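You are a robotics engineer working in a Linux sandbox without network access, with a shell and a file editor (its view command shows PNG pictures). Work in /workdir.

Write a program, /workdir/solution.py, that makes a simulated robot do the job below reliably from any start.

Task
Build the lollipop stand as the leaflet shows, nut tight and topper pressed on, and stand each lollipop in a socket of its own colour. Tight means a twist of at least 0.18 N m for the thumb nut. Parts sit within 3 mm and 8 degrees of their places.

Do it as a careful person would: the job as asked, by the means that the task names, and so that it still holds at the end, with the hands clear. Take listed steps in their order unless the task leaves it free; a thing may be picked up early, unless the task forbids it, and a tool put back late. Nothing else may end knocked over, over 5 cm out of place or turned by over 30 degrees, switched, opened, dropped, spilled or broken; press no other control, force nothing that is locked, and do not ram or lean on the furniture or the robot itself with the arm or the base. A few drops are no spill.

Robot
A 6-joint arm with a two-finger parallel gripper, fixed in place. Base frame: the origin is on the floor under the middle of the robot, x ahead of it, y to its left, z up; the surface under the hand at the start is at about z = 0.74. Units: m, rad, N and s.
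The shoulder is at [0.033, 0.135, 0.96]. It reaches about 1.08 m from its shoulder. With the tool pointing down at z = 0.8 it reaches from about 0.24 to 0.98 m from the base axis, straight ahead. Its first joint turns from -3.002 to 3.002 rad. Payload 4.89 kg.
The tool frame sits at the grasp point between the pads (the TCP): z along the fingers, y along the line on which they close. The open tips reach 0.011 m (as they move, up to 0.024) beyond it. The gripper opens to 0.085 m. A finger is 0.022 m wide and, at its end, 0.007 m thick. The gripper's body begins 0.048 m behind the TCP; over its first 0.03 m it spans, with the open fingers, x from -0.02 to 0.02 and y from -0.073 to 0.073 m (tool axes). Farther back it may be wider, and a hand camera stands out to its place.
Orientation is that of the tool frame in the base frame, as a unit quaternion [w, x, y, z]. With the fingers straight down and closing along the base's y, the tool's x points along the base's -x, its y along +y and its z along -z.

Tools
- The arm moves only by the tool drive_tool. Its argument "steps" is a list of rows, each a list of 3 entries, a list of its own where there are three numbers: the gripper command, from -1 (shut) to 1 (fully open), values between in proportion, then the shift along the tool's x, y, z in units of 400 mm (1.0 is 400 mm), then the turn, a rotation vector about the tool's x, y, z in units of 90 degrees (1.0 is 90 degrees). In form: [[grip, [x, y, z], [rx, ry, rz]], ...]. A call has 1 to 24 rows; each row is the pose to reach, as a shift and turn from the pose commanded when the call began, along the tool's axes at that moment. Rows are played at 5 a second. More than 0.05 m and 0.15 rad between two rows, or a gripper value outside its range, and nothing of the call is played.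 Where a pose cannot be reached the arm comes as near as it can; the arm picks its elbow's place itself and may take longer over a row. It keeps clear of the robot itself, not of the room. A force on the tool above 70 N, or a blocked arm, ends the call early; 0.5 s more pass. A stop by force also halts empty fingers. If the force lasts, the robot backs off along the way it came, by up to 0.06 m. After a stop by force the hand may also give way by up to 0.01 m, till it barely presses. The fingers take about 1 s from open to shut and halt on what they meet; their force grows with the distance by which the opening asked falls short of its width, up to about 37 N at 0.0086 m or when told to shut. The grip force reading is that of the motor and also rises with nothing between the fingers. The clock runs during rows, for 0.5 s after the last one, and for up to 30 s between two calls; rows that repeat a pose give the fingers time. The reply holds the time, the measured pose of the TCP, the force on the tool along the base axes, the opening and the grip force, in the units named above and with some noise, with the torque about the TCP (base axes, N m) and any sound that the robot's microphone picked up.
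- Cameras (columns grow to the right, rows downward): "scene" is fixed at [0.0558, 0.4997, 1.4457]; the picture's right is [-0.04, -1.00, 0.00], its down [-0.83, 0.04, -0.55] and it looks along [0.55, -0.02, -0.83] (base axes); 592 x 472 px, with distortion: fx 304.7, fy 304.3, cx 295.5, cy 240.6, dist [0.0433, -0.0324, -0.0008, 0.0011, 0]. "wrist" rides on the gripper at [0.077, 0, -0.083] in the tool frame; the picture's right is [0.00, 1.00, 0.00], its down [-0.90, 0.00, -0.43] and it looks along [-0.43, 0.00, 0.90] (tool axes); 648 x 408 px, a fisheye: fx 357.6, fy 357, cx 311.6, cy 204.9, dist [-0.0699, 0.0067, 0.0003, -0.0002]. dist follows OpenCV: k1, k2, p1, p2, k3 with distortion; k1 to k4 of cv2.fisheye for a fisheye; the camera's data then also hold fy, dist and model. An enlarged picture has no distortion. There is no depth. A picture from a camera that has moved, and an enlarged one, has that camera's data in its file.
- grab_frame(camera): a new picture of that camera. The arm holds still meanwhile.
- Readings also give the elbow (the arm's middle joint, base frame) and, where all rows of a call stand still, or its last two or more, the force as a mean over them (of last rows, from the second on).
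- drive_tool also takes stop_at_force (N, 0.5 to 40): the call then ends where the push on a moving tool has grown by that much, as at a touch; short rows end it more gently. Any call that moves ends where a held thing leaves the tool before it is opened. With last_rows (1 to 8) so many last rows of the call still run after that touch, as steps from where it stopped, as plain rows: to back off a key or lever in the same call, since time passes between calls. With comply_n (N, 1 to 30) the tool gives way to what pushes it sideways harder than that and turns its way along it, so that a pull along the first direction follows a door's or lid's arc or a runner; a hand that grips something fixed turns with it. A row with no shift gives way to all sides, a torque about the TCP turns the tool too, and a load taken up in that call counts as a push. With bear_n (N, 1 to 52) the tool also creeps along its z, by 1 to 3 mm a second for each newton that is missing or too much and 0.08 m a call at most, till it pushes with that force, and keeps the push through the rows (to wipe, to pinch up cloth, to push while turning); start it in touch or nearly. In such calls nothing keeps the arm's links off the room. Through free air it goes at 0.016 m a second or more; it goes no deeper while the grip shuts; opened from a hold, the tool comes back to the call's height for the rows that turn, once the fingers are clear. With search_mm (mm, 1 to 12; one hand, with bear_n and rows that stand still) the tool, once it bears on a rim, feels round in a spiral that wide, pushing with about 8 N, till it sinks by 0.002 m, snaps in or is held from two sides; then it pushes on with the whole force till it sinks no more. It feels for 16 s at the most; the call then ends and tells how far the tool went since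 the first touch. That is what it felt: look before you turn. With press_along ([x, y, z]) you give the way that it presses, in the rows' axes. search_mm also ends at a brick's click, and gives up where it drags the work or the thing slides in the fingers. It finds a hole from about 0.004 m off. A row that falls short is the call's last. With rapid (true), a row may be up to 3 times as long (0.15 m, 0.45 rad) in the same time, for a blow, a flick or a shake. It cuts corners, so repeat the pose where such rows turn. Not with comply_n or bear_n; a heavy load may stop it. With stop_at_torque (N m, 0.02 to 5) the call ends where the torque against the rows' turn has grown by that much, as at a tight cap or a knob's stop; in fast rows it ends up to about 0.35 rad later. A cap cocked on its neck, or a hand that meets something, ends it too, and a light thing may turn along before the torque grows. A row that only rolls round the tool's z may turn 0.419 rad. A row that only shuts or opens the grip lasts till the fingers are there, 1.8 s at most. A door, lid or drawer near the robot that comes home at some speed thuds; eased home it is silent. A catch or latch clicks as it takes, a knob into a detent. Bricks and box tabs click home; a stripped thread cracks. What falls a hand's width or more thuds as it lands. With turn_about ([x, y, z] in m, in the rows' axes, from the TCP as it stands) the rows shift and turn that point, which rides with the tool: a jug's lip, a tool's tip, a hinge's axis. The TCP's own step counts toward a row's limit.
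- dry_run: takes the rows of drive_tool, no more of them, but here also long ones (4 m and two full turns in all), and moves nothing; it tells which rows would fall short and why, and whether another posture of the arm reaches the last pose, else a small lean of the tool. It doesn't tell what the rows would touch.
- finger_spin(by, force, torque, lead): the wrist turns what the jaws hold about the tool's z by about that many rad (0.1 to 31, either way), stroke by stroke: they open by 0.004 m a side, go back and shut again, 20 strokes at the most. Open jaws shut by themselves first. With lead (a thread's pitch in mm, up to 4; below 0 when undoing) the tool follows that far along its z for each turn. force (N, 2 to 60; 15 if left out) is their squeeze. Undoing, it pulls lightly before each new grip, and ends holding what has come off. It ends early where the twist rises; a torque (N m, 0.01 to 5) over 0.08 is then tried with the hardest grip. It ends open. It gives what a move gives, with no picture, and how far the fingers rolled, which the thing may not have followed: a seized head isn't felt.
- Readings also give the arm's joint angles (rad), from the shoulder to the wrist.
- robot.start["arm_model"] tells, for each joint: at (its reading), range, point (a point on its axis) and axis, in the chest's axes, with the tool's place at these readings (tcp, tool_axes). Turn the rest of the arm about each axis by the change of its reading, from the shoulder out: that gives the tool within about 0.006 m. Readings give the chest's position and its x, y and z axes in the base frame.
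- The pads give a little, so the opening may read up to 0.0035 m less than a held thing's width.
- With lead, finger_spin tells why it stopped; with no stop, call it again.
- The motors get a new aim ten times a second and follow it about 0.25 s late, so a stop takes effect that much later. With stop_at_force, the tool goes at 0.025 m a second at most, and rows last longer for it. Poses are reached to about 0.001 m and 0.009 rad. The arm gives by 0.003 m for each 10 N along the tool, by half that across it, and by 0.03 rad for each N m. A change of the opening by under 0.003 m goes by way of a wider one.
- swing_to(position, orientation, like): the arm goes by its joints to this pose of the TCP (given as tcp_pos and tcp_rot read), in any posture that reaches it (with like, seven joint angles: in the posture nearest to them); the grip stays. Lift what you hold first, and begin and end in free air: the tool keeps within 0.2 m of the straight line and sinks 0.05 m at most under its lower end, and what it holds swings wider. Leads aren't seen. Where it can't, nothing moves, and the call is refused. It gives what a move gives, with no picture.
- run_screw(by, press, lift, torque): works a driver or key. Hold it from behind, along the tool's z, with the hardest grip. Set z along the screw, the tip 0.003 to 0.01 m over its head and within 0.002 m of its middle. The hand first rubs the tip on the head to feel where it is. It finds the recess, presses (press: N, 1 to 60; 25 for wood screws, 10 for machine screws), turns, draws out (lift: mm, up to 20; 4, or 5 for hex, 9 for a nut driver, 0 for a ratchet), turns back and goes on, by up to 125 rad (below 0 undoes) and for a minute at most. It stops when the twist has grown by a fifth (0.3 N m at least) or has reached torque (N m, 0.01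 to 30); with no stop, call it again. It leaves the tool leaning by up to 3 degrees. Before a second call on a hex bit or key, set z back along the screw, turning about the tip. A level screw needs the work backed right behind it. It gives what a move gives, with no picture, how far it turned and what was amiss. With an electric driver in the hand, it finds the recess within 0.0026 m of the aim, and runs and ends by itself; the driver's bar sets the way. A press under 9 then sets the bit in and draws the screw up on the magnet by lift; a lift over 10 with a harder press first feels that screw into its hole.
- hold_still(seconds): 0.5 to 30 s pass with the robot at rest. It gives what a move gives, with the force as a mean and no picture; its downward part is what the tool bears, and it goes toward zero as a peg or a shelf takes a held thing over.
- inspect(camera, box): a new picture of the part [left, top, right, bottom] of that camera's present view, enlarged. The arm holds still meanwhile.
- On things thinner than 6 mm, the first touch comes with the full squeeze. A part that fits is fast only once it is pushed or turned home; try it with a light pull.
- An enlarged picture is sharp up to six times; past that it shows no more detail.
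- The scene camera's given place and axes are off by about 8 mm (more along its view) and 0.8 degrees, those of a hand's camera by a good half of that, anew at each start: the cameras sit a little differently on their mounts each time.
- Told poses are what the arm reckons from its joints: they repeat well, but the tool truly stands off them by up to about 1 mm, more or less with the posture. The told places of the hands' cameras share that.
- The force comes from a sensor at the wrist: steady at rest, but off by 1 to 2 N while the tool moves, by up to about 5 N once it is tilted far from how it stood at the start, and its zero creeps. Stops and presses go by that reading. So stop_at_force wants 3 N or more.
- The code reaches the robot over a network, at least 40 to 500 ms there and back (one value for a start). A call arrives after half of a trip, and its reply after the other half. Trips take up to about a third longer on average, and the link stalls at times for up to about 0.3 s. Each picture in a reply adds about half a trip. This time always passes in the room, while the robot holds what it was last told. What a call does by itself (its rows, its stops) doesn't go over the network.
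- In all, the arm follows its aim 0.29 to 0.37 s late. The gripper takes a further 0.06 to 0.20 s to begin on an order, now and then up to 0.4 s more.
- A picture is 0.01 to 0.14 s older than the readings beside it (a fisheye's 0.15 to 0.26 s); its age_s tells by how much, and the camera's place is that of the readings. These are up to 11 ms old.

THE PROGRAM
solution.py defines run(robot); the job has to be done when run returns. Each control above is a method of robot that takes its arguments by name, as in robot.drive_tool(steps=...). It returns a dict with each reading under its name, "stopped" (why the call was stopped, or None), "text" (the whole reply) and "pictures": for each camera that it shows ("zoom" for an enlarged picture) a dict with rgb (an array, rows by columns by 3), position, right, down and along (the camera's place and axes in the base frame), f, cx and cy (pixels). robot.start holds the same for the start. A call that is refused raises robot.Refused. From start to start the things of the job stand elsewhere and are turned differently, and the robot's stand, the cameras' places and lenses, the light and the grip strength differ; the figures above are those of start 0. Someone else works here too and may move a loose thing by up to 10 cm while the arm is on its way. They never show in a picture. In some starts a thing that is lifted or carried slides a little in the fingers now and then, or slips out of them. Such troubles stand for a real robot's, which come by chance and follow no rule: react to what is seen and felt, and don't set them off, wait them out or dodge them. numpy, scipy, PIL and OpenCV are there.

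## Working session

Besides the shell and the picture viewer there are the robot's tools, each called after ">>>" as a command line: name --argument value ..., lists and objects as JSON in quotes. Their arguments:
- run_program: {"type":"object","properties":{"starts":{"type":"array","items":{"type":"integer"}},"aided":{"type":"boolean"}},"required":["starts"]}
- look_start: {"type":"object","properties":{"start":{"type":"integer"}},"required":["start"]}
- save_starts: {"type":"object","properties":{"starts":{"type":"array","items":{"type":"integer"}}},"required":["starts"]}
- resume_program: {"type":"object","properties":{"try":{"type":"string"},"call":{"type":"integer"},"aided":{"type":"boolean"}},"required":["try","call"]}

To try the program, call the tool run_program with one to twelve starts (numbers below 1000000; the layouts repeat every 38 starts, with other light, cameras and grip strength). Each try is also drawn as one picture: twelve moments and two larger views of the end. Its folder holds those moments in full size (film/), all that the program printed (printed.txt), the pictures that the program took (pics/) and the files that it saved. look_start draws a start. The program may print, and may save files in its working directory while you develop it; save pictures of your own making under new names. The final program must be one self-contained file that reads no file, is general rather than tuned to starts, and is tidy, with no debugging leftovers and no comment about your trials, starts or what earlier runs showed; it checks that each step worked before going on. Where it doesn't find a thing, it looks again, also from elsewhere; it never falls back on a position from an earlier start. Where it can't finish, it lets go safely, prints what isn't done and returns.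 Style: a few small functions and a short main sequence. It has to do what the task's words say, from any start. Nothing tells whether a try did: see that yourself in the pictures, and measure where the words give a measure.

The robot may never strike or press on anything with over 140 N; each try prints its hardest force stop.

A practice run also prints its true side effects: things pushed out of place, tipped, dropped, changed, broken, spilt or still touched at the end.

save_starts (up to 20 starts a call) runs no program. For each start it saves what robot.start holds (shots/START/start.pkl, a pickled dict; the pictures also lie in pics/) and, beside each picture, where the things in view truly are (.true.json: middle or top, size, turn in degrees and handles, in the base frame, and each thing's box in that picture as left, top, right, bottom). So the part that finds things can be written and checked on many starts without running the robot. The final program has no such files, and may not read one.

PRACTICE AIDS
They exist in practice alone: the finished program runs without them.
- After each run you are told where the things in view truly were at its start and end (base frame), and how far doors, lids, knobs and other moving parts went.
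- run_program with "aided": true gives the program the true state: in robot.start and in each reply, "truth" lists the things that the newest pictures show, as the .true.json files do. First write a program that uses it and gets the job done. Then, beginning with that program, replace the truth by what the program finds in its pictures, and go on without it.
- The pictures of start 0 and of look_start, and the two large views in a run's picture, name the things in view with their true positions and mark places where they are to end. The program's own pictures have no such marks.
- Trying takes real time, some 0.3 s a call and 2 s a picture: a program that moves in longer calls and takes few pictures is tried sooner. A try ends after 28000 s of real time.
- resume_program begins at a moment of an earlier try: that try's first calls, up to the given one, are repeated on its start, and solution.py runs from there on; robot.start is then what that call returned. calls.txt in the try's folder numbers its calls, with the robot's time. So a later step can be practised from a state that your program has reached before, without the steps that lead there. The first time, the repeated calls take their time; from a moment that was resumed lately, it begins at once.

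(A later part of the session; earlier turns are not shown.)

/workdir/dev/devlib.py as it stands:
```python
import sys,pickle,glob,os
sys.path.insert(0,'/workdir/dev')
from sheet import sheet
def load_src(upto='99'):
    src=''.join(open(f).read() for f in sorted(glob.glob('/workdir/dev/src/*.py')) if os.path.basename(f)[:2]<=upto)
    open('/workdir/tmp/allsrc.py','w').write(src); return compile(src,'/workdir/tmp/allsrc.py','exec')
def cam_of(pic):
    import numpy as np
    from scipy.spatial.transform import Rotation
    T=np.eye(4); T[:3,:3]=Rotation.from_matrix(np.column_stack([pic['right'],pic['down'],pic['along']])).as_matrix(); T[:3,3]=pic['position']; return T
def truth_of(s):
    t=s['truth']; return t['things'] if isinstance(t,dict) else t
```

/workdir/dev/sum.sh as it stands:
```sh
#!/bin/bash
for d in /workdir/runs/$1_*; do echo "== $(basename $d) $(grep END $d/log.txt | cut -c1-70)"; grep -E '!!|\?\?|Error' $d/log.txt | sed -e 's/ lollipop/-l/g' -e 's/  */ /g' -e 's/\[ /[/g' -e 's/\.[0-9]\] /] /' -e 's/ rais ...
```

View /workdir/tmp/a.png

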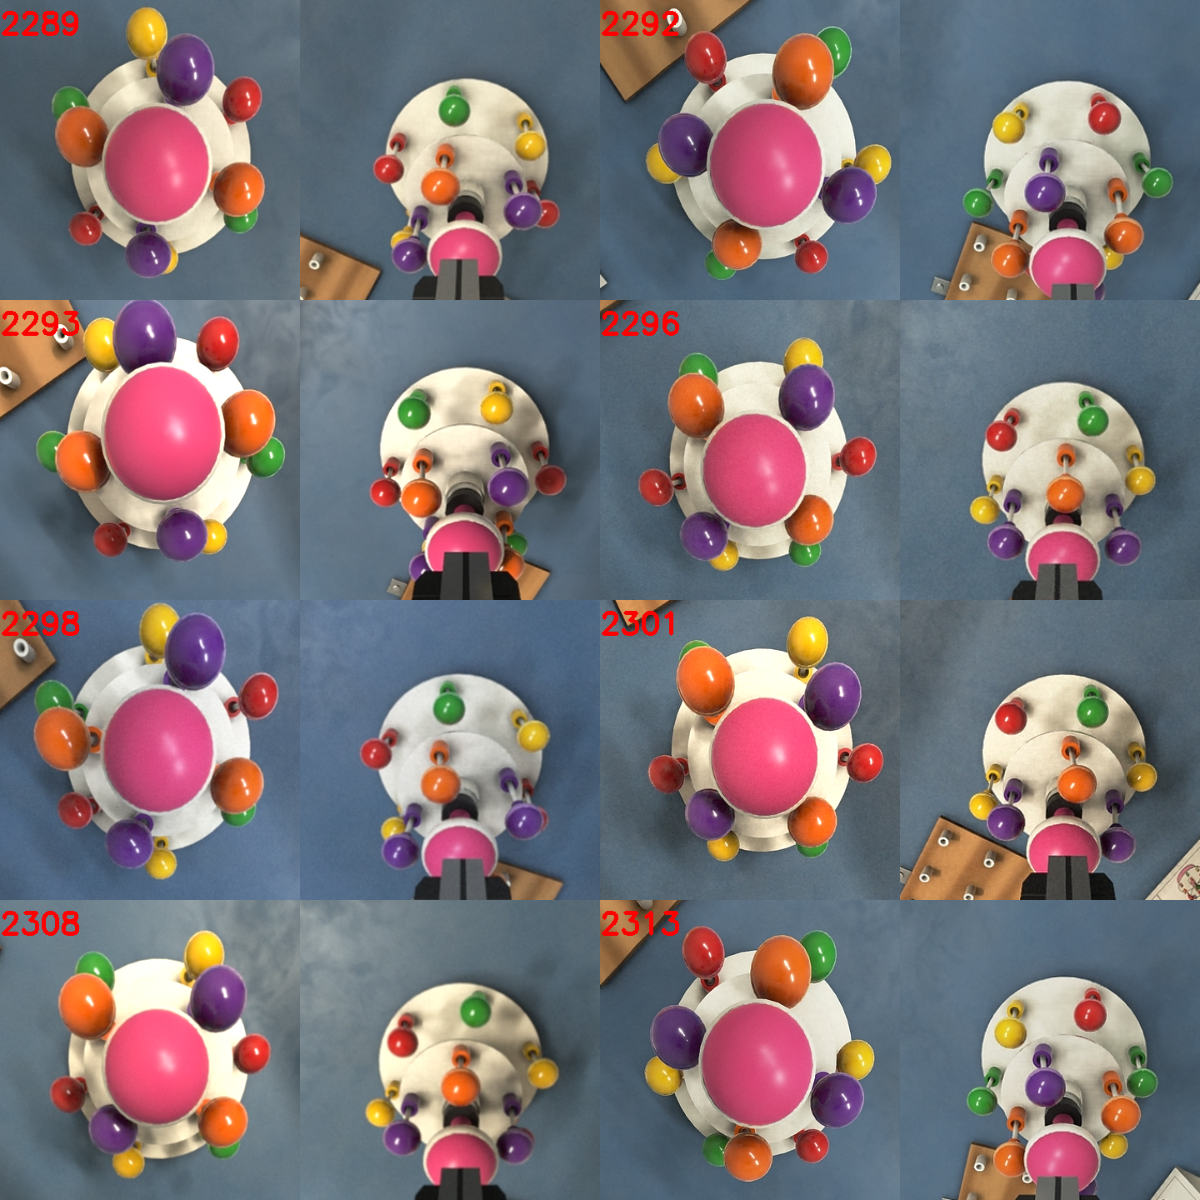

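```bash
cd /workdir; for s in 2292 2301 2293 2313; do grep -E 'twist (True|False)' runs/042_start$s/log.txt | sed -e 's/0\.//g' -e 's/,//g' | cut -c1-600; grep -E "finger_spin" runs/042_start$s/log.txt | cut -c1-220;  done; sed -n '1,60p' runs/042_start2289/log.txt | cut -c1-190 | grep -vE "observe|grasp|drive_tool"
```

```text
[ 262  576.5]    twist True [0 0 0 05 06 08 06 1 06 08 07 08 08 09 11 1 11 11 11 11 13 14 12 14 12 13 13 13 16 16 17 15 17 13 15 14 14 15 15 16 16 17 16 16 17 16 16 19 17 18 19 19 18 18 24 19 19 18 2 2 22 21 21 22 21 21 21 24 27 21 25 23 23 18 19 24 2 18 18 08 13 05 11 16 2 24 24 27 28 25 27 38 35 32 27 31 26 23 23 2 17 13 07 2 31 32 43 37 22 33 26 28 22 24 2 19 14 16 21 3 38 45 33 3 31 26 26 21 17 17 14 08 08 18 26 02 0]
[ 123  325.3]     finger_spin    F [-0.5, -0.3, 0.4] z 0.9357 w 0.0447 clock: 325.3
[ 124  387.7]     finger_spin    F [-0.2, 0.2, 0.0] z 0.932 w 0.0452 clock: 387.7
[ 125  423.2]     finger_spin STOP the twist at the wrist rose to the torque asked for  F [-0.2, 0.1, -0.2] z 0.9326 w 0.0441 clock: 423.2
[ 315  755.3]    twist True [0 0 -01 05 06 07 06 09 1 07 07 08 09 1 1 11 12 14 12 11 12 12 12 12 12 13 14 12 09 09 08 12 17 13 12 16 12 13 12 13 17 16 17 18 19 18 15 21 14 19 14 16 18 16 18 16 15 16 15 19 16 23 21 2 17 16 18 21 2 24 19 2 21 24 19 21 24 23 27 27 29 26 25 28 29 28 28 32 27 27 3 44 32 31 31 29 24 25 2 19 15 07 15 24 36 42 43 27 29 31 29 24 25 15 14 11 06 16 25 36 37 44 34 34 3 26 27 2 18 16 11 08 12 26 34 02 0]
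[ 176  474.7]     finger_spin    F [0.6, -0.1, -0.4] z 0.9371 w 0.0448 clock: 474.7
[ 177  538.7]     finger_spin    F [0.4, 0.1, -0.6] z 0.9346 w 0.0445 clock: 538.7
[ 178  574.9]     finger_spin STOP the twist at the wrist rose to the torque asked for  F [0.5, 0.2, -0.5] z 0.9346 w 0.0442 clock: 574.9
[ 252  566.2]    twist True [-02 -02 -01 05 05 05 05 07 08 06 06 05 08 06 07 07 09 09 11 1 09 08 11 11 1 11 12 14 1 14 14 12 14 13 13 13 14 14 13 18 12 18 16 16 16 2 2 17 15 21 16 2 19 17 16 17 16 17 18 17 19 19 2 2 19 25 18 21 23 19 21 22 22 2 23 22 22 18 23 19 19 2 14 15 14 06 1 06 13 19 2 3 35 3 27 24 22 24 21 18 18 16 11 05 2 27 3 39 28 25 28 21 24 17 18 16 13 13 05 17 21 25 35 43 31 26 -01 -02]
[ 122  321.3]     finger_spin    F [-1.1, -0.6, 0.0] z 0.9381 w 0.0452 clock: 321.3
[ 123  384.9]     finger_spin    F [-0.5, -0.7, -0.4] z 0.9353 w 0.0452 clock: 384.9
[ 124  421.0]     finger_spin STOP the twist at the wrist rose to the torque asked for  F [-0.3, -0.6, -0.4] z 0.9343 w 0.0452 clock: 421.0
[ 231  614]    twist True [02 02 01 09 09 09 09 07 11 09 09 09 08 1 12 11 17 13 12 12 11 12 13 14 14 14 15 13 15 14 16 14 15 14 15 15 14 14 15 15 15 16 15 15 17 14 16 16 18 17 18 17 17 2 18 2 17 18 16 19 12 15 2 21 23 21 2 19 23 21 22 22 23 2 25 25 24 25 23 24 24 25 25 26 25 28 27 32 28 49 01 0]
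[ 137  383.9]     finger_spin    F [-0.2, 0.1, -0.2] z 0.9386 w 0.0445 clock: 383.9
[ 138  447.4]     finger_spin    F [-0.2, 0.5, -0.8] z 0.9369 w 0.0445 clock: 447.4
[ 139  483.8]     finger_spin STOP the twist at the wrist rose to the torque asked for  F [-0.4, 0.2, -0.3] z 0.9368 w 0.0445 clock: 483.8
[   1    5.0] ['stopped', 'text', 'clock', 'tcp_pos', 'tcp_rot', 'contact_force', 'wrist_torque', 'width', 'gripper_force', 'joint angles', 'elbow', "joints allow a turn about the tool's z o
[  27   58.1]   #13 post s 1.00 [ 0.3 -0.5 -0. ] turned 49.7
[  27   58.1] scene: foot [481.6 554.1 739.8] yaw 49.7 1.0 fixtures [0.8, 0.66, 0.68] loose 17 [] fix [ 3.1  1.3 -5.4] [ 0.  -0.6  0.3]
[  27   58.1] PICK short sleeve [ -3. 726. 751.] tilt 7 goals 1
[  29   84.4]   #14 confirm short sleeve s 0.03 moved [1.1 0.1 0.1] tilt 7
[  29   84.4] !! TROUBLE the short sleeve is not where it was
[  40  108.7]   #19 find_stand [0.96] [(array([-0.4,  0.4,  0.1]), 0.1)]
[  43  116.0]   #20 post s 0.99 [ 0.1 -0.1  0. ] turned 0.0
[  43  116.0] PICK short sleeve [ 93. 711. 756.] tilt 22 goals 1
[  45  122.3]   #21 confirm short sleeve s 0.97 moved [-0.  -0.  -0.2] tilt 22
[  50  133.9]   #22 hold s [0.88] grip [ 2.5  0.3 17. ] lean [40.7  0.1] tip moved [-0.   0.4  0.2] w 26.8
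[  52  138.6]   #23 hold s [0.75] grip [ 2.6  0.6 17. ] lean [41.   0.1] tip moved [ 0.2  0.3 -0.1] w 26.8
[  52  138.6]        host foot [0.5 0.1 0.6] turn [ 0.  -0.  -0.1] s [0.79, 0.77]
[  56  155.0]    lower on foot short 0.1 raised 0.0 side [-0.2 -0.1] short sleeve
[  59  158.7]   #24 shows short sleeve True [0.91]
[  59  158.7]   #24 left short sleeve at goal
[  63  168.7]   #26 confirm collar s 0.24 moved [-3.7 -0.3  0. ] tilt 0
[  63  168.7] !! TROUBLE the collar is not where it was
[  67  178.5] PICK large tier [134. 518. 745.] tilt 0 goals 1
[  69  186.8]   #29 confirm large tier s 0.88 moved [0.3 0.1 0. ] tilt 0
[  74  197.8]   #30 hold s [0.79] grip [ 0.4  0.7 13.4] lean [39.9 -0.1] tip moved [-0.7  1.5  0.4] w 32.0
[  76  202.5]   #31 hold s [0.8] grip [ 0.7  0.7 13.3] lean [40.1 -0.3] tip moved [ 0.4  0.  -0.1] w 32.0
[  76  202.5]        host foot [ 4.7 -1.   0.3] turn [-0.  -0.   0.2] s [0.99, 1.0]
[  78  204.9]   #32 hold s [0.8] grip [ 1.   0.9 13.7] lean [40.1 -0.3] tip moved [0.2 0.2 0.3] w 32.0
[  78  204.9]        host foot [ 0.1 -0.   0.1] turn [-0.   0.  -0.6] s [0.99, 1.0]
[  81  214.4]   ?? MISSED foot short 115.6 raised 0.0 side [0.  0.4] large tier
[  84  217.8]   #33 hold s [0.79] grip [ 0.8  0.6 13.4] lean [40.1 -0.3] tip moved [-0.2 -0.4 -0.3] w 32.0
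[  84  217.8]        host foot [ 0.1 -0.1 -0.1] turn [-0.  0. -0.] s [0.99, 0.99]
[  87  227.4]   ?? MISSED foot short 115.9 raised 0.0 side [0.1 0.1] large tier
[  90  231.0]   #34 hold s [0.79] grip [ 0.6  0.7 13.3] lean [40.  -0.3] tip moved [-0.2  0.1 -0.1] w 32.0
[  90  231.0]        host foot [-0.   0.1  0.1] turn [-0.  0. -0.] s [1.0, 1.0]
[  93  240.5]   ?? MISSED foot short 116.0 raised 0.0 side [0.1 0.3] large tier
[  96  243.9]   #35 hold s [0.81] grip [ 0.8  0.5 13.7] lean [40.1 -0.2] tip moved [ 0.2 -0.1  0.4] w 32.0
[  96  243.9]        host foot [ 0.2 -0.1 -0.2] turn [-0.   0.  -0.2] s [0.98, 1.0]
[  99  253.4]   ?? MISSED foot short 116.1 raised 0.0 side [-0.7 -0.5] large tier
[ 102  256.8]   #36 hold s [0.79] grip [ 0.8  0.7 13.4] lean [40.1 -0.2] tip moved [-0.   0.2 -0.3] w 32.0
[ 102  256.8]        host foot [-0.1 -0.1  0.1] turn [-0.  -0.   0.1] s [0.99, 1.0]
[ 105  266.4]   ?? MISSED foot short 116.2 raised 0.0 side [ 0.7 -0.6] large tier
[ 108  269.8]   #37 hold s [0.8] grip [ 0.6  0.5 13.2] lean [40.1 -0.2] tip moved [-0.2 -0.2 -0.2] w 32.0
[ 108  269.8]        host foot [-0.   0.2  0.2] turn [-0.   0.  -0.2] s [0.99, 1.0]
[ 111  279.3]   ?? MISSED foot short 118.7 raised 0.0 side [ 0.3 -0.5] large tier
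[ 114  282.7]   #38 hold s [0.79] grip [ 0.8  0.8 13.4] lean [40.  -0.2] tip moved [0.2 0.3 0.3] w 32.0
[ 114  282.7]        host foot [-0.3  0.2 -0.1] turn [-0.   0.  -0.6] s [0.99, 1.0]
[ 117  292.2]   ?? MISSED foot short 116.1 raised 0.0 side [0.7 1. ] large tier
[ 120  295.6]   #39 hold s [0.78] grip [ 0.9  0.6 13.5] lean [40.1 -0.1] tip moved [ 0.1 -0.1  0. ] w 32.0
[ 120  295.6]        host foot [ 0.2 -0.3 -0.3] turn [-0.   0.  -0.2] s [0.98, 0.99]
```

```bash
cd /workdir; sed -n '60,100p' runs/042_start2289/log.txt | cut -c1-190 | grep -vE "grasp|drive_tool"; cd dev; python3 dbg.py 042_start2289 30 31 32;
```

```text
[ 123  305.1]   ?? MISSED foot short 118.9 raised -0.0 side [-0.   0.3] large tier
[ 126  308.5]   #40 hold s [0.78] grip [ 0.6  0.9 13.2] lean [40.  -0.1] tip moved [-0.3  0.2 -0.2] w 32.0
[ 126  308.5]        host foot [-0.   0.   0.2] turn [-0.   0.  -0.6] s [1.0, 1.0]
[ 126  308.5] !! TROUBLE the large tier does not go into its place
[ 144  355.9]   #45 find_stand [0.94] [(array([-0.5,  0.3, -0. ]), -1.5)]
[ 147  363.2]   #46 post s 0.99 [0.1 0.2 0. ] turned 15.1
[ 147  363.2] PICK large tier [ 13. 518. 746.] tilt 0 goals 1
[ 149  370.1]   #47 confirm large tier s 0.80 moved [ 0.6  0.3 -0.3] tilt 0
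[ 154  381.3]   #48 hold s [0.77] grip [ 0.1  0.6 13.2] lean [40.2  0. ] tip moved [-0.3  0.1 -0.2] w 32.0
[ 156  386.4]   #49 hold s [0.79] grip [ 0.8  1.  13.1] lean [40.1 -0. ] tip moved [ 0.7  0.4 -0.1] w 32.0
[ 156  386.4]        host foot [ 0.  -0.4  0. ] turn [-0.  -0.   0.4] s [1.0, 1.0]
[ 160  402.2]    lower on foot short -0.4 raised 0.0 side [-0.2  0.4] large tier
[ 163  406.0]   #50 shows large tier True [0.93]
[ 163  406.0]   #50 left large tier at goal
[ 163  406.0] PICK long sleeve [ -0. 699. 771.] tilt 0 goals 1
[ 165  412.2]   #51 confirm long sleeve s 1.00 moved [-0.3  0.3 -0.1] tilt 0
[ 170  423.2]   #52 hold s [1.0] grip [-0.5  0.3 13.8] lean [30.1  0.2] tip moved [-0.1  1.   0.4] w 26.8
[ 172  428.5]   #53 hold s [0.93] grip [-0.3  0.7 13.9] lean [30.3  0.1] tip moved [0.4 0.3 0.1] w 26.8
[ 172  428.5]        host foot [-0.1 -0.  -0.3] turn [ 0. -0.  0.] s [0.77, 0.62]
[ 176  443.2]    lower on foot short -0.2 raised 0.0 side [-0.2  0.3] long sleeve
[ 179  447.0]   #54 shows long sleeve True [0.92]
[ 179  447.0]   #54 left long sleeve at goal
[ 179  447.0] PICK small tier [429. 810. 745.] tilt 0 goals 1
[ 181  451.7]   #55 confirm small tier s 0.91 moved [ 0.8 -1.   0.6] tilt 0
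[ 186  462.7]   #56 hold s [0.89] grip [-0.2  0.9 12.4] lean [-0.4  0.1] tip moved [-0.4  0.4  0.2] w 32.0
[ 188  466.8]   #57 hold s [0.91] grip [-0.2  0.7 12.4] lean [-0.3  0.2] tip moved [ 0.1 -0.2 -0.1] w 32.0
[ 188  466.8]        host foot [-0.4 -0.1  0.1] turn [-0.  -0.   0.3] s [0.98, 0.0]
[ 191  478.0]    lower on foot short 0.2 raised 0.0 side [-0.2 -0. ] small tier
[ 194  481.8]   #58 shows small tier True [0.86]
[ 194  481.8]   #58 left small tier at goal
[ 194  481.8] PICK collar [-12. 641. 744.] tilt 0 goals 1
[ 196  487.5]   #59 confirm collar s 1.00 moved [ 0.3 -0.2  0.1] tilt 0
[ 201  500.5] !! TROUBLE the collar slipped out of the fingers
[ 212  524.0]   #64 find_stand [0.84, 0.94, 0.83] [(array([ 0.5,  0.6, -0.1]), -0.2), (array([ 0. , -0. ,  0.1]), -0.2), (array([0.1, 0. , 0. ]), -0.4)]
[ 212  524.0]   #64 observe: gone [('orange lollipop', array([375., 337., 753.]))] new [('orange lollipop', array([375., 337., 753.]), 0.92), ('collar', array([614., 277., 752.]), np.float64
[ 212  524.0]   #64 shows collar False [0.19]
```

View /workdir/tmp/a.png

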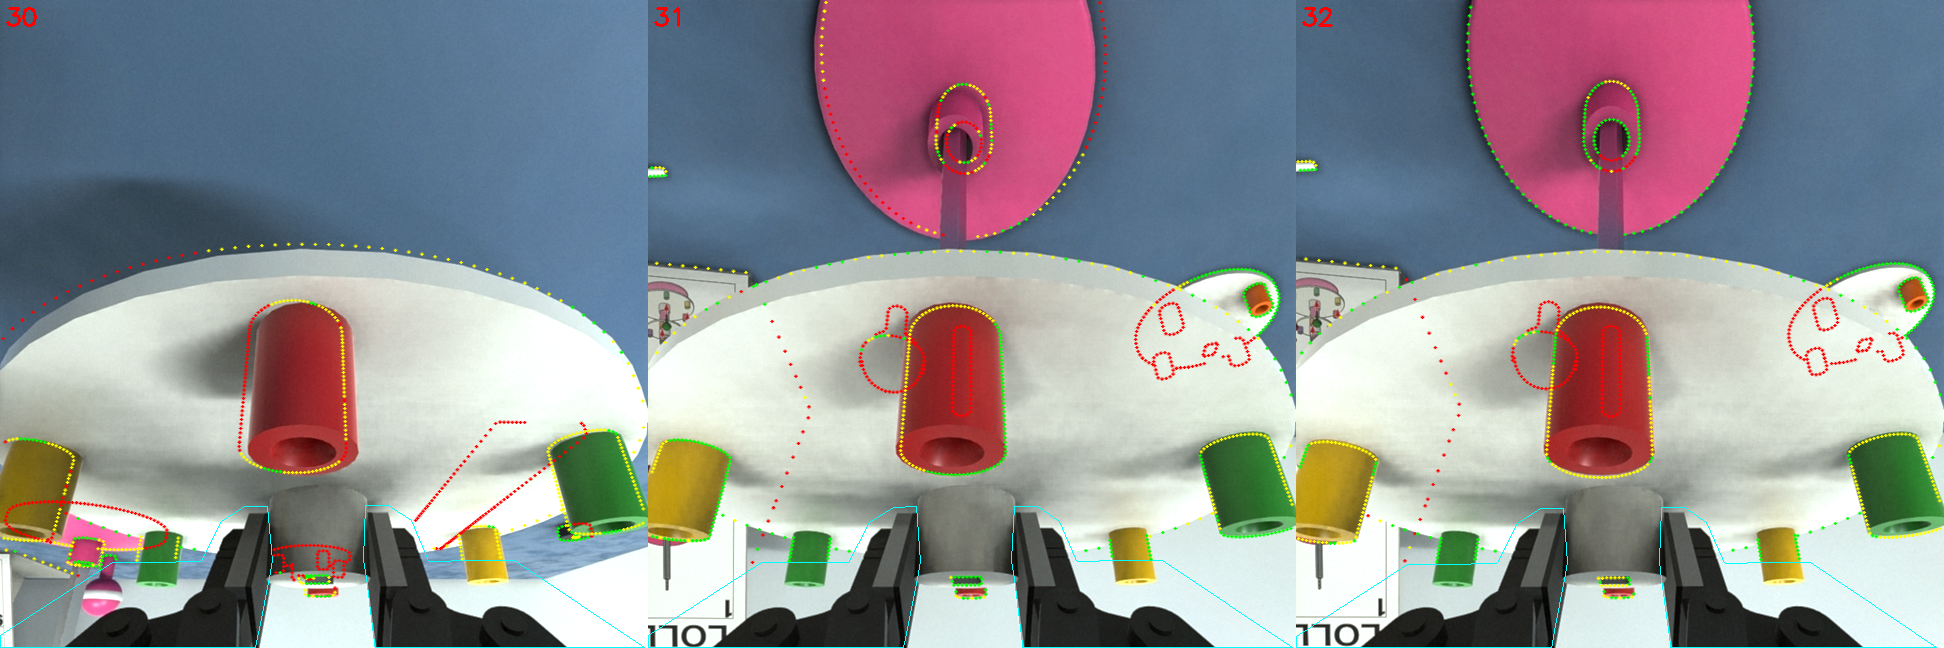

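```bash
cd /workdir/runs; cat 0{31,32,33,37,42}_*/log.txt | grep "!! TROUBLE" | sed -e 's/.*TROUBLE //' -e 's/[a-z]* lollipop/lollipop/' | cut -c1-80 | sort | uniq -c | sort -rn; grep -E "TROUBLE the (foot|large tier|small tier) is not where" 0{31,32,33,37,42}_*/log.txt | cut -c1-120; grep -E "host (foot|large|small)" 0{31,32,33,37,42}_*/log.txt | awk -F'[][]' '{split($4,a," "); if (a[1]^2+a[2]^2>9) print}' | cut -c1-150
```

```text
     35 the collar is not where it was
     15 the lollipop does not go into its place
     13 the lollipop slipped out of the fingers
      8 there is no way to bring the lollipop to its place
      4 the topper is not where it was
      3 the short sleeve is not where it was
      3 the lollipop is not where it was
      3 the foot is not where it was
      2 the lollipop is not seen in the hand
      2 the large tier is not where it was
      2 the large tier does not go into its place
      2 the collar slipped out of the fingers
      2 the collar is not in sight
      1 there is no way to grip the lollipop
      1 the thumb nut is not where it was
      1 the long sleeve slipped out of the fingers
      1 the fingers did not close on the short sleeve
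      1 the fingers did not close on the collar
      1 the collar is not seen in the hand
      1 something is in the way of the fingers at the lollipop
      1 not every socket has lollipop
031_start14/log.txt:[  36   96.9] !! TROUBLE the foot is not where it was
031_start17/log.txt:[ 116  252.5] !! TROUBLE the large tier is not where it was
032_start26/log.txt:[  68  159.0] !! TROUBLE the large tier is not where it was
032_start30/log.txt:[  36   99.8] !! TROUBLE the foot is not where it was
042_start2308/log.txt:[  36   85.5] !! TROUBLE the foot is not where it was
031_start10/log.txt:[ 455 1181.3]        host small tier [ 2.6  2.1 -0.7] turn [ 0.   0.  -0.3] s [0.84]
031_start19/log.txt:[ 346  830.0]        host large tier [-0.9 -3.4 -0.7] turn [ 0.1 -0.2 -0.2] s [0.98]
031_start19/log.txt:[ 472 1084.3]        host large tier [-3.   0.8  0.1] turn [-0.1  0.  -0. ] s [0.98]
031_start19/log.txt:[ 522 1192.6]        host small tier [ 1.7  3.2 -0.3] turn [-0.   0.1  0.1] s [0.96]
032_start25/log.txt:[ 297  750.7]        host large tier [ 1.  -2.9 -0.7] turn [-0.1  0.1  0.1] s [0.99]
032_start25/log.txt:[ 509 1205.0]        host small tier [ 1.1 -3.  -0.5] turn [0.  0.  0.2] s [0.93]
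032_start31/log.txt:[ 327  743.7]        host large tier [-1.4 -3.  -0.1] turn [-0.1 -0.1 -0.1] s [0.95]
032_start31/log.txt:[ 344  778.0]        host large tier [2.9 1.9 0.1] turn [0.  0.1 0.2] s [0.99]
032_start31/log.txt:[ 375  837.0]        host large tier [-3.2 -0.7 -0.3] turn [-0.2  0.1 -0.1] s [0.97]
032_start31/log.txt:[ 473 1024.6]        host small tier [ 2.7 -2.4 -0.1] turn [ 0.  -0.  -0.1] s [0.95]
033_start27/log.txt:[ 541 1159.6]        host small tier [ 3.  -0.7  0. ] turn [ 0.  -0.  -0.1] s [0.89]
033_start37/log.txt:[ 466 1026.3]        host small tier [-0.4  3.  -0.6] turn [-0.1 -0.   0.1] s [0.99]
042_start2289/log.txt:[  76  202.5]        host foot [ 4.7 -1.   0.3] turn [-0.  -0.   0.2] s [0.99, 1.0]
```

```bash
cd /workdir; sed -n '/\[ 396/,/\[ 440/p' runs/042_start2301/log.txt | cut -c1-200 | head -30; grep -n -B6 -A14 "green lollipop does not go" runs/042_start2301/log.txt | cut -c1-200
```

```text
[ 396  925.7]    grasp  cost 3.4 gap 45 lean [50. -0.] tool tilt 32
[ 400  933.5]   #79 hold s [0.92, 0.93] grip [ 0.1 -0.1 16.1] lean [49.7  0.4] tip moved [ 0.  -0.6  0.8] w 25.6
[ 402  938.8]   #80 hold s [0.9, 0.85] grip [ 0.4  0.  14.3] lean [66.1  5.5] tip moved [ 12.2   7.2 -21.6] w 25.6
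[ 402  938.8]   ?? HOLD CHANGED green lollipop [ 12.2   7.2 -21.6] #80
[ 402  938.8]        host large tier [ 1.3 -0.9  0.2] turn [0.1 0.  0. ] s [0.97]
[ 402  938.8] !! TROUBLE the green lollipop does not go into its place
[ 406  949.5]     drive_tool STOP stopped in row 10: the held thing left the tool; the commanded pose is now the measured one  F [1.4, 0.1, 0.0] z 0.843 w 0.0 
[ 407  951.4] !! TROUBLE the green lollipop slipped out of the fingers
[ 418  971.8]   #85 find_stand [0.8, 0.91, 0.84] [(array([ 0.5, -0.1,  0.1]), 0.0), (array([-0.8,  0.8,  0.2]), -0.0), (array([ 0.4, -0.2,  0.5]), 0.3)]
[ 418  971.8]   #85 shows green lollipop True [0.4]
[ 418  971.8]   #85 observe: gone [] new [('green lollipop', array([500., 191., 753.]), 0.83)]
[ 418  971.8] PICK green lollipop [500. 191. 753.] tilt 83 goals 1
[ 421  981.6]   #86 confirm green lollipop s 0.93 moved [-0.6 -0.3 -0. ] tilt 83
[ 422  983.6]    grasp  cost 4.3 gap 45 lean [50.  0.] tool tilt 33
[ 426  991.2]   #87 hold s [0.93, 0.92] grip [-1.3  0.  16.3] lean [49.5 -0.3] tip moved [-0.2 -0.5  0.9] w 26.2
[ 428  996.2]   #88 hold s [0.97, 0.97] grip [-0.5  0.1 14.4] lean [48.5 -0.2] tip moved [-0.2  0.4 -0.9] w 26.2
[ 428  996.2]        host large tier [ 0.4 -0.8  0.1] turn [ 0.  -0.  -0.3] s [0.94]
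[ 430 1002.5]     drive_tool STOP stopped in row 16  F [1.9, -0.6, 0.3] z 0.8754 w 0.0262 
[ 431 1002.5]   #89 in socket large tier
[ 431 1002.5]    lower on large tier short -0.1 raised 0.0 side [-0.  -0.2] green lollipop
[ 434 1006.3]   #90 shows green lollipop True [0.89]
[ 434 1006.3]   #90 left green lollipop at goal
[ 434 1006.3] PICK red lollipop [305. 253. 753.] tilt 82 goals 1
[ 436 1015.1]   #91 confirm red lollipop s 0.95 moved [ 0.6  0.7 -0.1] tilt 82
[ 437 1017.8]    grasp  cost 11.7 gap 45 lean [50.  0.] tool tilt 33
[ 441 1025.6]   #92 hold s [0.89, 0.89] grip [-0.8  0.2 15.8] lean [49.8  0.5] tip moved [0.  0.3 0.6] w 25.6
[ 444 1033.0]   #93 hold s [0.92, 0.94] grip [ 0.1 -0.2 14.1] lean [49.1  0.6] tip moved [ 0.1 -0.3 -0.9] w 25.6
[ 444 1033.0]        host large tier [1.2 0.7 0.1] turn [ 0. -0.  0.] s [0.89]
[ 447 1039.2]   #94 in socket large tier
[ 447 1039.2]    lower on large tier short -0.9 raised 8.2 side [0.1 0.4] red lollipop
137-[ 395  923.7]   #78 confirm green lollipop s 0.94 moved [ 0.2  0.7 -0.3] tilt 82
138-[ 396  925.7]    grasp  cost 3.4 gap 45 lean [50. -0.] tool tilt 32
139-[ 400  933.5]   #79 hold s [0.92, 0.93] grip [ 0.1 -0.1 16.1] lean [49.7  0.4] tip moved [ 0.  -0.6  0.8] w 25.6
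140-[ 402  938.8]   #80 hold s [0.9, 0.85] grip [ 0.4  0.  14.3] lean [66.1  5.5] tip moved [ 12.2   7.2 -21.6] w 25.6
141-[ 402  938.8]   ?? HOLD CHANGED green lollipop [ 12.2   7.2 -21.6] #80
142-[ 402  938.8]        host large tier [ 1.3 -0.9  0.2] turn [0.1 0.  0. ] s [0.97]
143:[ 402  938.8] !! TROUBLE the green lollipop does not go into its place
144-[ 406  949.5]     drive_tool STOP stopped in row 10: the held thing left the tool; the commanded pose is now the measured one  F [1.4, 0.1, 0.0] z 0.843 w 0.0 
145-[ 407  951.4] !! TROUBLE the green lollipop slipped out of the fingers
146-[ 418  971.8]   #85 find_stand [0.8, 0.91, 0.84] [(array([ 0.5, -0.1,  0.1]), 0.0), (array([-0.8,  0.8,  0.2]), -0.0), (array([ 0.4, -0.2,  0.5]), 0.3)]
147-[ 418  971.8]   #85 shows green lollipop True [0.4]
148-[ 418  971.8]   #85 observe: gone [] new [('green lollipop', array([500., 191., 753.]), 0.83)]
149-[ 418  971.8] PICK green lollipop [500. 191. 753.] tilt 83 goals 1
150-[ 421  981.6]   #86 confirm green lollipop s 0.93 moved [-0.6 -0.3 -0. ] tilt 83
151-[ 422  983.6]    grasp  cost 4.3 gap 45 lean [50.  0.] tool tilt 33
152-[ 426  991.2]   #87 hold s [0.93, 0.92] grip [-1.3  0.  16.3] lean [49.5 -0.3] tip moved [-0.2 -0.5  0.9] w 26.2
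153-[ 428  996.2]   #88 hold s [0.97, 0.97] grip [-0.5  0.1 14.4] lean [48.5 -0.2] tip moved [-0.2  0.4 -0.9] w 26.2
154-[ 428  996.2]        host large tier [ 0.4 -0.8  0.1] turn [ 0.  -0.  -0.3] s [0.94]
155-[ 430 1002.5]     drive_tool STOP stopped in row 16  F [1.9, -0.6, 0.3] z 0.8754 w 0.0262 
156-[ 431 1002.5]   #89 in socket large tier
157-[ 431 1002.5]    lower on large tier short -0.1 raised 0.0 side [-0.  -0.2] green lollipop
```

```bash
cd /workdir; grep -A12 "PICK collar" runs/042_start2289/log.txt | cut -c1-220 | head -42; grep -A10 "PICK collar" runs/041_start1111/log.txt | cut -c1-220 | head -12; sed -n '196,202p' runs/042_start2289/calls.txt | cut -c1-300
```

```text
[ 194  481.8] PICK collar [-12. 641. 744.] tilt 0 goals 1
[ 196  487.5]   #59 confirm collar s 1.00 moved [ 0.3 -0.2  0.1] tilt 0
[ 197  489.9]    grasp  cost 0.1 gap 46 lean [ 0. -0.] tool tilt 0
[ 201  500.5] !! TROUBLE the collar slipped out of the fingers
[ 212  524.0]   #64 find_stand [0.84, 0.94, 0.83] [(array([ 0.5,  0.6, -0.1]), -0.2), (array([ 0. , -0. ,  0.1]), -0.2), (array([0.1, 0. , 0. ]), -0.4)]
[ 212  524.0]   #64 observe: gone [('orange lollipop', array([375., 337., 753.]))] new [('orange lollipop', array([375., 337., 753.]), 0.92), ('collar', array([614., 277., 752.]), np.float64(0.56))]
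[ 212  524.0]   #64 shows collar False [0.19]
[ 214  532.3]   #65 confirm collar s 0.24 moved [2.  0.7 0. ] tilt 0
[ 214  532.3] !! TROUBLE the collar is not where it was
[ 216  536.3]   #66 observe: gone [] new [('collar', array([564., 200., 754.]), np.float64(0.64))]
[ 218  540.5]   #67 confirm collar s 0.15 moved [-0.2  1.2 -0. ] tilt 90
[ 218  540.5]   #67 observe: gone [] new [('collar', array([701., 197., 752.]), np.float64(0.57))]
[ 218  540.5] !! TROUBLE the collar is not where it was
--
[ 226  558.1] PICK collar [ -7. 646. 744.] tilt 0 goals 1
[ 228  564.4]   #72 confirm collar s 1.00 moved [-0.1 -0.1  0.1] tilt 0
[ 229  566.9]    grasp  cost 0.2 gap 46 lean [10.  0.] tool tilt 10
[ 233  575.8]   #73 hold s [1.0] grip [ 0.6  0.5 21.2] lean [9.9 0.2] tip moved [-0.2  0.6 -0.2] w 27.9
[ 235  581.1]   #74 hold s [1.0] grip [ 0.8  0.3 21.3] lean [10.   0.2] tip moved [ 0.2 -0.2  0.2] w 27.9
[ 235  581.1]        host foot [-0.  -0.6 -0.1] turn [ 0.  -0.  -0.1] s [0.82, 0.65]
[ 237  588.5]    lower on foot short 0.1 raised 0.0 side [ 0.2 -0.1] collar
[ 240  592.8]   #75 shows collar True [0.84]
[ 240  592.8]   #75 left collar at goal
[ 240  592.8] PICK thumb nut [130. 897. 749.] tilt 0 goals 1
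[ 242  598.2]   #76 confirm thumb nut s 1.00 moved [ 0.5 -0.4  0. ] tilt 0
[ 243  600.7]    grasp  cost 0.2 gap 48 lean [10.  0.] tool tilt 10
[ 247  609.2]   #77 hold s [1.0] grip [ 1.2  0.6 17.1] lean [10.1 -0.1] tip moved [ 0.1  0.1 -0.3] w 30.0
[ 121  279.1] PICK collar [-11. 641. 744.] tilt 0 goals 1
[ 123  284.2]   #41 confirm collar s 1.00 moved [-0.1 -0.5  0. ] tilt 0
[ 124  286.1]    grasp  cost 0.0 gap 46 lean [0. 0.] tool tilt 0
[ 128  293.7] !! TROUBLE the collar is not seen in the hand
[ 128  293.7]   #42 hold s [0.0, 0.02, 0.41, 0.05, 0.39, 0.03, 0.0, 0.11] grip [ 0.2 -0.  18.6] lean [0.2 0.1] tip moved [0. 0. 0.] w 19.4
[ 129  295.0]     drive_tool STOP stopped in row 1: the held thing left the tool; the commanded pose is now the measured one  F [-0.3, 0.1, 0.2] z 0.8343 w 0.0 
[ 130  296.8] !! TROUBLE the collar slipped out of the fingers
[ 141  317.3]   #47 find_stand [0.86, 0.95, 0.77] [(array([ 0.3, -0.5, -0.3]), -0.1), (array([-0.1, -0.4, -0.1]), -0.2), (array([-0.2, -0.4, -0.5]), -0.1)]
[ 141  317.3]   #47 observe: gone [] new [('collar', array([301., 854., 744.]), 0.56)]
[ 141  317.3]   #47 observe: gone [('collar', array([301., 854., 744.]))] new [('collar', array([612., 276., 752.]), 0.57)]
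[ 141  317.3]   #47 shows collar False [0.32]
--
196 487.9 s inspect
197 489.9 s drive_tool
198 494.6 s drive_tool
199 496.7 s drive_tool
200 498.4 s drive_tool
201 500.5 s drive_tool
202 502.0 s drive_tool
```

```bash
cd /workdir; for f in runs/0{27,30,31,32,33,37,41,42}_*/log.txt; do grep -A5 "PICK collar" $f | grep -E "grasp|hold s|slipped|not seen|did not close" | head -2 | sed -e 's/\[ *[0-9]* *[0-9.]*\] *//' -e 's/tip moved.*w/w/' -e 's/  */ /g' | tr '\n' ' ' | cut -c1-150 | sed -e "s|^|$(basename $(dirname $f)) |"; echo; done | grep -v '^$' | awk '{print}' | sed -e 's/grasp //' -e 's/hold s //' | head -70; cd dev; python3 dbg.py 041_start1111 41 42; ls ../runs/042_start2289/film
```

```text
027_start12 cost 0.3 gap 46 lean [ 0. -0.] tool tilt 0 #40 [0.97] grip [-0.2 0.2 19.3] lean [-0. 0.1] w 27.6 
027_start16 cost 0.2 gap 46 lean [ 0. -0.] tool tilt 0 #39 [0.95] grip [-0.5 -0.6 19.1] lean [0.2 0.2] w 27.2 
027_start18 cost 0.1 gap 46 lean [0. 0.] tool tilt 0 #40 [0.96] grip [ 0.3 0.3 18.8] lean [-0. -0.1] w 27.6 
027_start3 cost 0.0 gap 46 lean [0. 0.] tool tilt 0 #40 [0.98] grip [-0.7 1. 18.7] lean [-0.1 0.2] w 27.2 
027_start33 cost 0.8 gap 46 lean [10. -0.] tool tilt 10 #35 [1.0] grip [ 1.6 -0.3 20.7] lean [ 9.7 -0.1] w 27.6 
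027_start4 cost 0.0 gap 46 lean [0. 0.] tool tilt 0 #35 [0.97] grip [ 0.4 -0.1 19.6] lean [ 0.2 -0.2] w 27.2 
027_start7 cost 1.1 gap 46 lean [20. -0.] tool tilt 20 #31 [1.0] grip [ 3.3 0. 21. ] lean [19.8 -0. ] w 28.0 
030_start13 cost 0.3 gap 46 lean [ 0. -0.] tool tilt 0 #31 [1.0] grip [ 0.3 0. 18.6] lean [-0.1 -0.3] w 28.1 
030_start14 cost 0.1 gap 46 lean [ 0. -0.] tool tilt 0 #44 [0.98] grip [-0.8 0.3 19.5] lean [0.3 0.3] w 27.7 
030_start16 cost 0.2 gap 46 lean [ 0. -0.] tool tilt 0 #32 [0.97] grip [ 0.2 -0.3 19.1] lean [0.3 0.1] w 27.2 
030_start18 cost 0.0 gap 46 lean [0. 0.] tool tilt 0 #31 [0.98] grip [ 0.6 -0.3 19.2] lean [-0.2 -0.1] w 27.6 
030_start3 cost 0.1 gap 46 lean [0. 0.] tool tilt 0 #43 [0.93] grip [ 0.2 0.6 18.7] lean [-0.1 -0.1] w 27.2 
030_start4 cost 0.0 gap 46 lean [0. 0.] tool tilt 0 #35 [0.97] grip [ 0. 0. 19.4] lean [ 0.3 -0.2] w 27.2 
030_start9 cost 0.0 gap 46 lean [0. 0.] tool tilt 0 #32 [0.97] grip [-0.6 0.1 19.2] lean [ 0.1 -0.1] w 28.1 
031_start10 cost 12.1 gap 46 lean [40. -0.] tool tilt 40 #23 [1.0] grip [ 6.6 0.1 21. ] lean [40. -0.1] w 27.5 
031_start14 cost 0.2 gap 46 lean [ 0. -0.] tool tilt 0 #44 [0.97] grip [-0.2 -0.1 18.9] lean [-0.1 0. ] w 27.7 
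031_start15 cost 0.1 gap 46 lean [0. 0.] tool tilt 0 #45 [1.0] grip [ 0.7 0.6 19. ] lean [-0.2 0.1] w 27.9 
031_start17 cost 0.1 gap 46 lean [0. 0.] tool tilt 0 #64 [0.98] grip [ 0.3 0.2 18.1] lean [-0.3 -0.1] w 27.2 
031_start19 cost 0.1 gap 46 lean [ 0. -0.] tool tilt 0 !! TROUBLE the fingers did not close on the collar 
031_start20 cost 0.6 gap 46 lean [20. -0.] tool tilt 20 #46 [1.0] grip [ 3.4 -0.5 20.8] lean [20.2 -0. ] w 27.2 
031_start21 cost 0.0 gap 46 lean [0. 0.] tool tilt 0 #45 [1.0] grip [ 0.2 -0.1 19.8] lean [ 0.2 -0.1] w 27.1 
031_start22 cost 0.1 gap 46 lean [ 0. -0.] tool tilt 0 #49 [0.96] grip [ 0.3 -0.9 19.1] lean [-0.1 0.1] w 27.6 
032_start23 cost 0.2 gap 46 lean [0. 0.] tool tilt 0 #31 [1.0] grip [ 0.3 -0.1 18. ] lean [-0.5 -0. ] w 27.6 
032_start24 cost 1.6 gap 46 lean [10. -0.] tool tilt 10 #31 [1.0] grip [ 1.3 0.5 21.6] lean [10.1 -0.1] w 26.8 
032_start25 cost 0.1 gap 46 lean [0. 0.] tool tilt 0 #40 [0.95] grip [ 0.6 -0.1 18.8] lean [-0.2 0.3] w 27.6 
032_start26 cost 0.0 gap 46 lean [ 0. -0.] tool tilt 0 #43 [1.0] grip [ 1.2 -0.1 18.6] lean [-0.2 0.1] w 27.3 
032_start28 cost 0.0 gap 46 lean [0. 0.] tool tilt 0 #31 [0.95] grip [ 0.9 0.1 18.9] lean [-0.1 0.2] w 27.4 
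032_start30 cost 0.1 gap 46 lean [0. 0.] tool tilt 0 #52 [0.95] grip [ 0.4 0.1 20. ] lean [ 0.5 -0.2] w 27.1 
032_start31 cost 0.1 gap 46 lean [0. 0.] tool tilt 0 #38 [0.98] grip [ 0.5 -0.5 18.8] lean [-0.5 -0.2] w 27.6 
032_start32 cost 0.0 gap 46 lean [ 0. -0.] tool tilt 0 #31 [1.0] grip [-0.1 0.2 18.7] lean [ 0.2 -0.1] w 27.1 
033_start2 cost 0.8 gap 42 lean [0. 0.] tool tilt 0 #31 [0.98] grip [ 0.4 -0.2 20.4] lean [-0.1 0.1] w 27.2 
033_start27 cost 0.2 gap 46 lean [0. 0.] tool tilt 0 !! TROUBLE the collar is not seen in the hand 
033_start28 cost 0.0 gap 46 lean [0. 0.] tool tilt 0 #31 [0.95] grip [ 0.2 0.3 18.3] lean [0. 0.1] w 27.4 
033_start29 cost 1.9 gap 42 lean [30. -0.] tool tilt 9 #35 [0.98] grip [ 4.9 0.5 21.2] lean [30.3 -0.1] w 27.9 
033_start34 cost 0.0 gap 46 lean [ 0. -0.] tool tilt 0 #31 [1.0] grip [-0.1 -0.5 19. ] lean [0.2 0.2] w 27.3 
033_start35 cost 0.1 gap 46 lean [ 0. -0.] tool tilt 0 #32 [0.95] grip [-0.6 0. 19.2] lean [-0.2 -0.1] w 28.0 
033_start36 cost 0.2 gap 46 lean [ 0. -0.] tool tilt 0 #31 [0.85] grip [-0.1 0.3 18.6] lean [-0.2 0.2] w 27.7 
033_start37 cost 0.1 gap 46 lean [ 0. -0.] tool tilt 0 #31 [0.96] grip [ 0.4 0.3 19.2] lean [-0.2 0.1] w 26.8 
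037_start1033 cost 1.0 gap 46 lean [20. 0.] tool tilt 20 #31 [1.0] grip [ 3. 0.2 21.5] lean [19.7 0. ] w 27.6 
037_start1072 cost 0.0 gap 46 lean [0. 0.] tool tilt 0 #39 [1.0] grip [-0.2 -0.2 18.5] lean [-0.2 -0. ] w 27.1 
037_start760 cost 0.2 gap 46 lean [10. -0.] tool tilt 10 #39 [1.0] grip [ 1.1 0.3 21.7] lean [10. -0.2] w 26.9 
037_start799 cost 0.2 gap 46 lean [0. 0.] tool tilt 0 #35 [0.97] grip [-0.1 -0.3 20.5] lean [-0. -0.] w 27.6 
037_start877 cost 0.2 gap 46 lean [0. 0.] tool tilt 0 #35 [0.98] grip [-0.1 -0.1 19.1] lean [0.5 0. ] w 27.3 
037_start916 cost 0.0 gap 46 lean [0. 0.] tool tilt 0 #35 [0.98] grip [ 0.2 0.2 19.2] lean [ 0.2 -0.1] w 27.5 
037_start955 cost 0.1 gap 46 lean [0. 0.] tool tilt 0 #31 [0.98] grip [ 0.4 0.4 18.6] lean [-0.1 0. ] w 27.1 
037_start994 cost 0.1 gap 46 lean [ 0. -0.] tool tilt 0 #36 [0.97] grip [ 0.2 -0.2 19.4] lean [-0.2 0. ] w 27.3 
041_start1111 cost 0.0 gap 46 lean [0. 0.] tool tilt 0 !! TROUBLE the collar is not seen in the hand 
041_start1228 cost 0.2 gap 46 lean [0. 0.] tool tilt 0 !! TROUBLE the collar slipped out of the fingers 
041_start1384 cost 0.0 gap 46 lean [ 0. -0.] tool tilt 0 #45 [1.0] grip [ 0.1 0.1 19.1] lean [-0.1 -0.1] w 27.4 
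041_start1500 cost 0.0 gap 46 lean [0. 0.] tool tilt 0 #44 [1.0] grip [ 0. -0.5 19. ] lean [-0.3 0.1] w 27.6 
041_start1601 cost 0.2 gap 46 lean [10. 0.] tool tilt 10 #46 [1.0] grip [ 1.9 -0.1 21.5] lean [9.8 0. ] w 27.2 
041_start2047 cost 0.8 gap 46 lean [10. -0.] tool tilt 10 #35 [1.0] grip [ 1.2 -0.2 19.9] lean [10.2 -0. ] w 27.7 
042_start2289 cost 0.1 gap 46 lean [ 0. -0.] tool tilt 0 !! TROUBLE the collar slipped out of the fingers 
042_start2292 cost 0.2 gap 46 lean [ 0. -0.] tool tilt 0 #32 [1.0] grip [-0.3 -0.1 18.2] lean [0.3 0.3] w 27.5 
042_start2293 cost 0.1 gap 46 lean [0. 0.] tool tilt 0 #31 [1.0] grip [ 0.7 0. 19.2] lean [-0.2 0.3] w 28.1 
042_start2296 cost 0.2 gap 46 lean [ 0. -0.] tool tilt 0 #37 [1.0] grip [ 0.4 -0.4 19. ] lean [-0. -0.] w 27.4 
042_start2298 cost 0.0 gap 46 lean [0. 0.] tool tilt 0 #31 [1.0] grip [ 0.5 0.1 19.1] lean [-0.1 -0.1] w 27.5 
042_start2301 cost 0.0 gap 46 lean [0. 0.] tool tilt 0 #45 [1.0] grip [ 0.1 0.2 19.4] lean [-0.5 -0. ] w 27.2 
042_start2308 cost 0.0 gap 46 lean [ 0. -0.] tool tilt 0 #40 [1.0] grip [ 0.2 0.7 19. ] lean [0.5 0.1] w 27.3 
042_start2313 cost 0.7 gap 46 lean [ 0. -0.] tool tilt 0 #35 [1.0] grip [ 0.1 -0.3 18.9] lean [ 0. -0.] w 27.6 
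00_0s.png
01_45s.png
02_109s.png
03_155s.png
04_225s.png
05_316s.png
06_495s.png
07_770s.png
08_1002s.png
09_1172s.png
10_1376s.png
11_1548s.png
```

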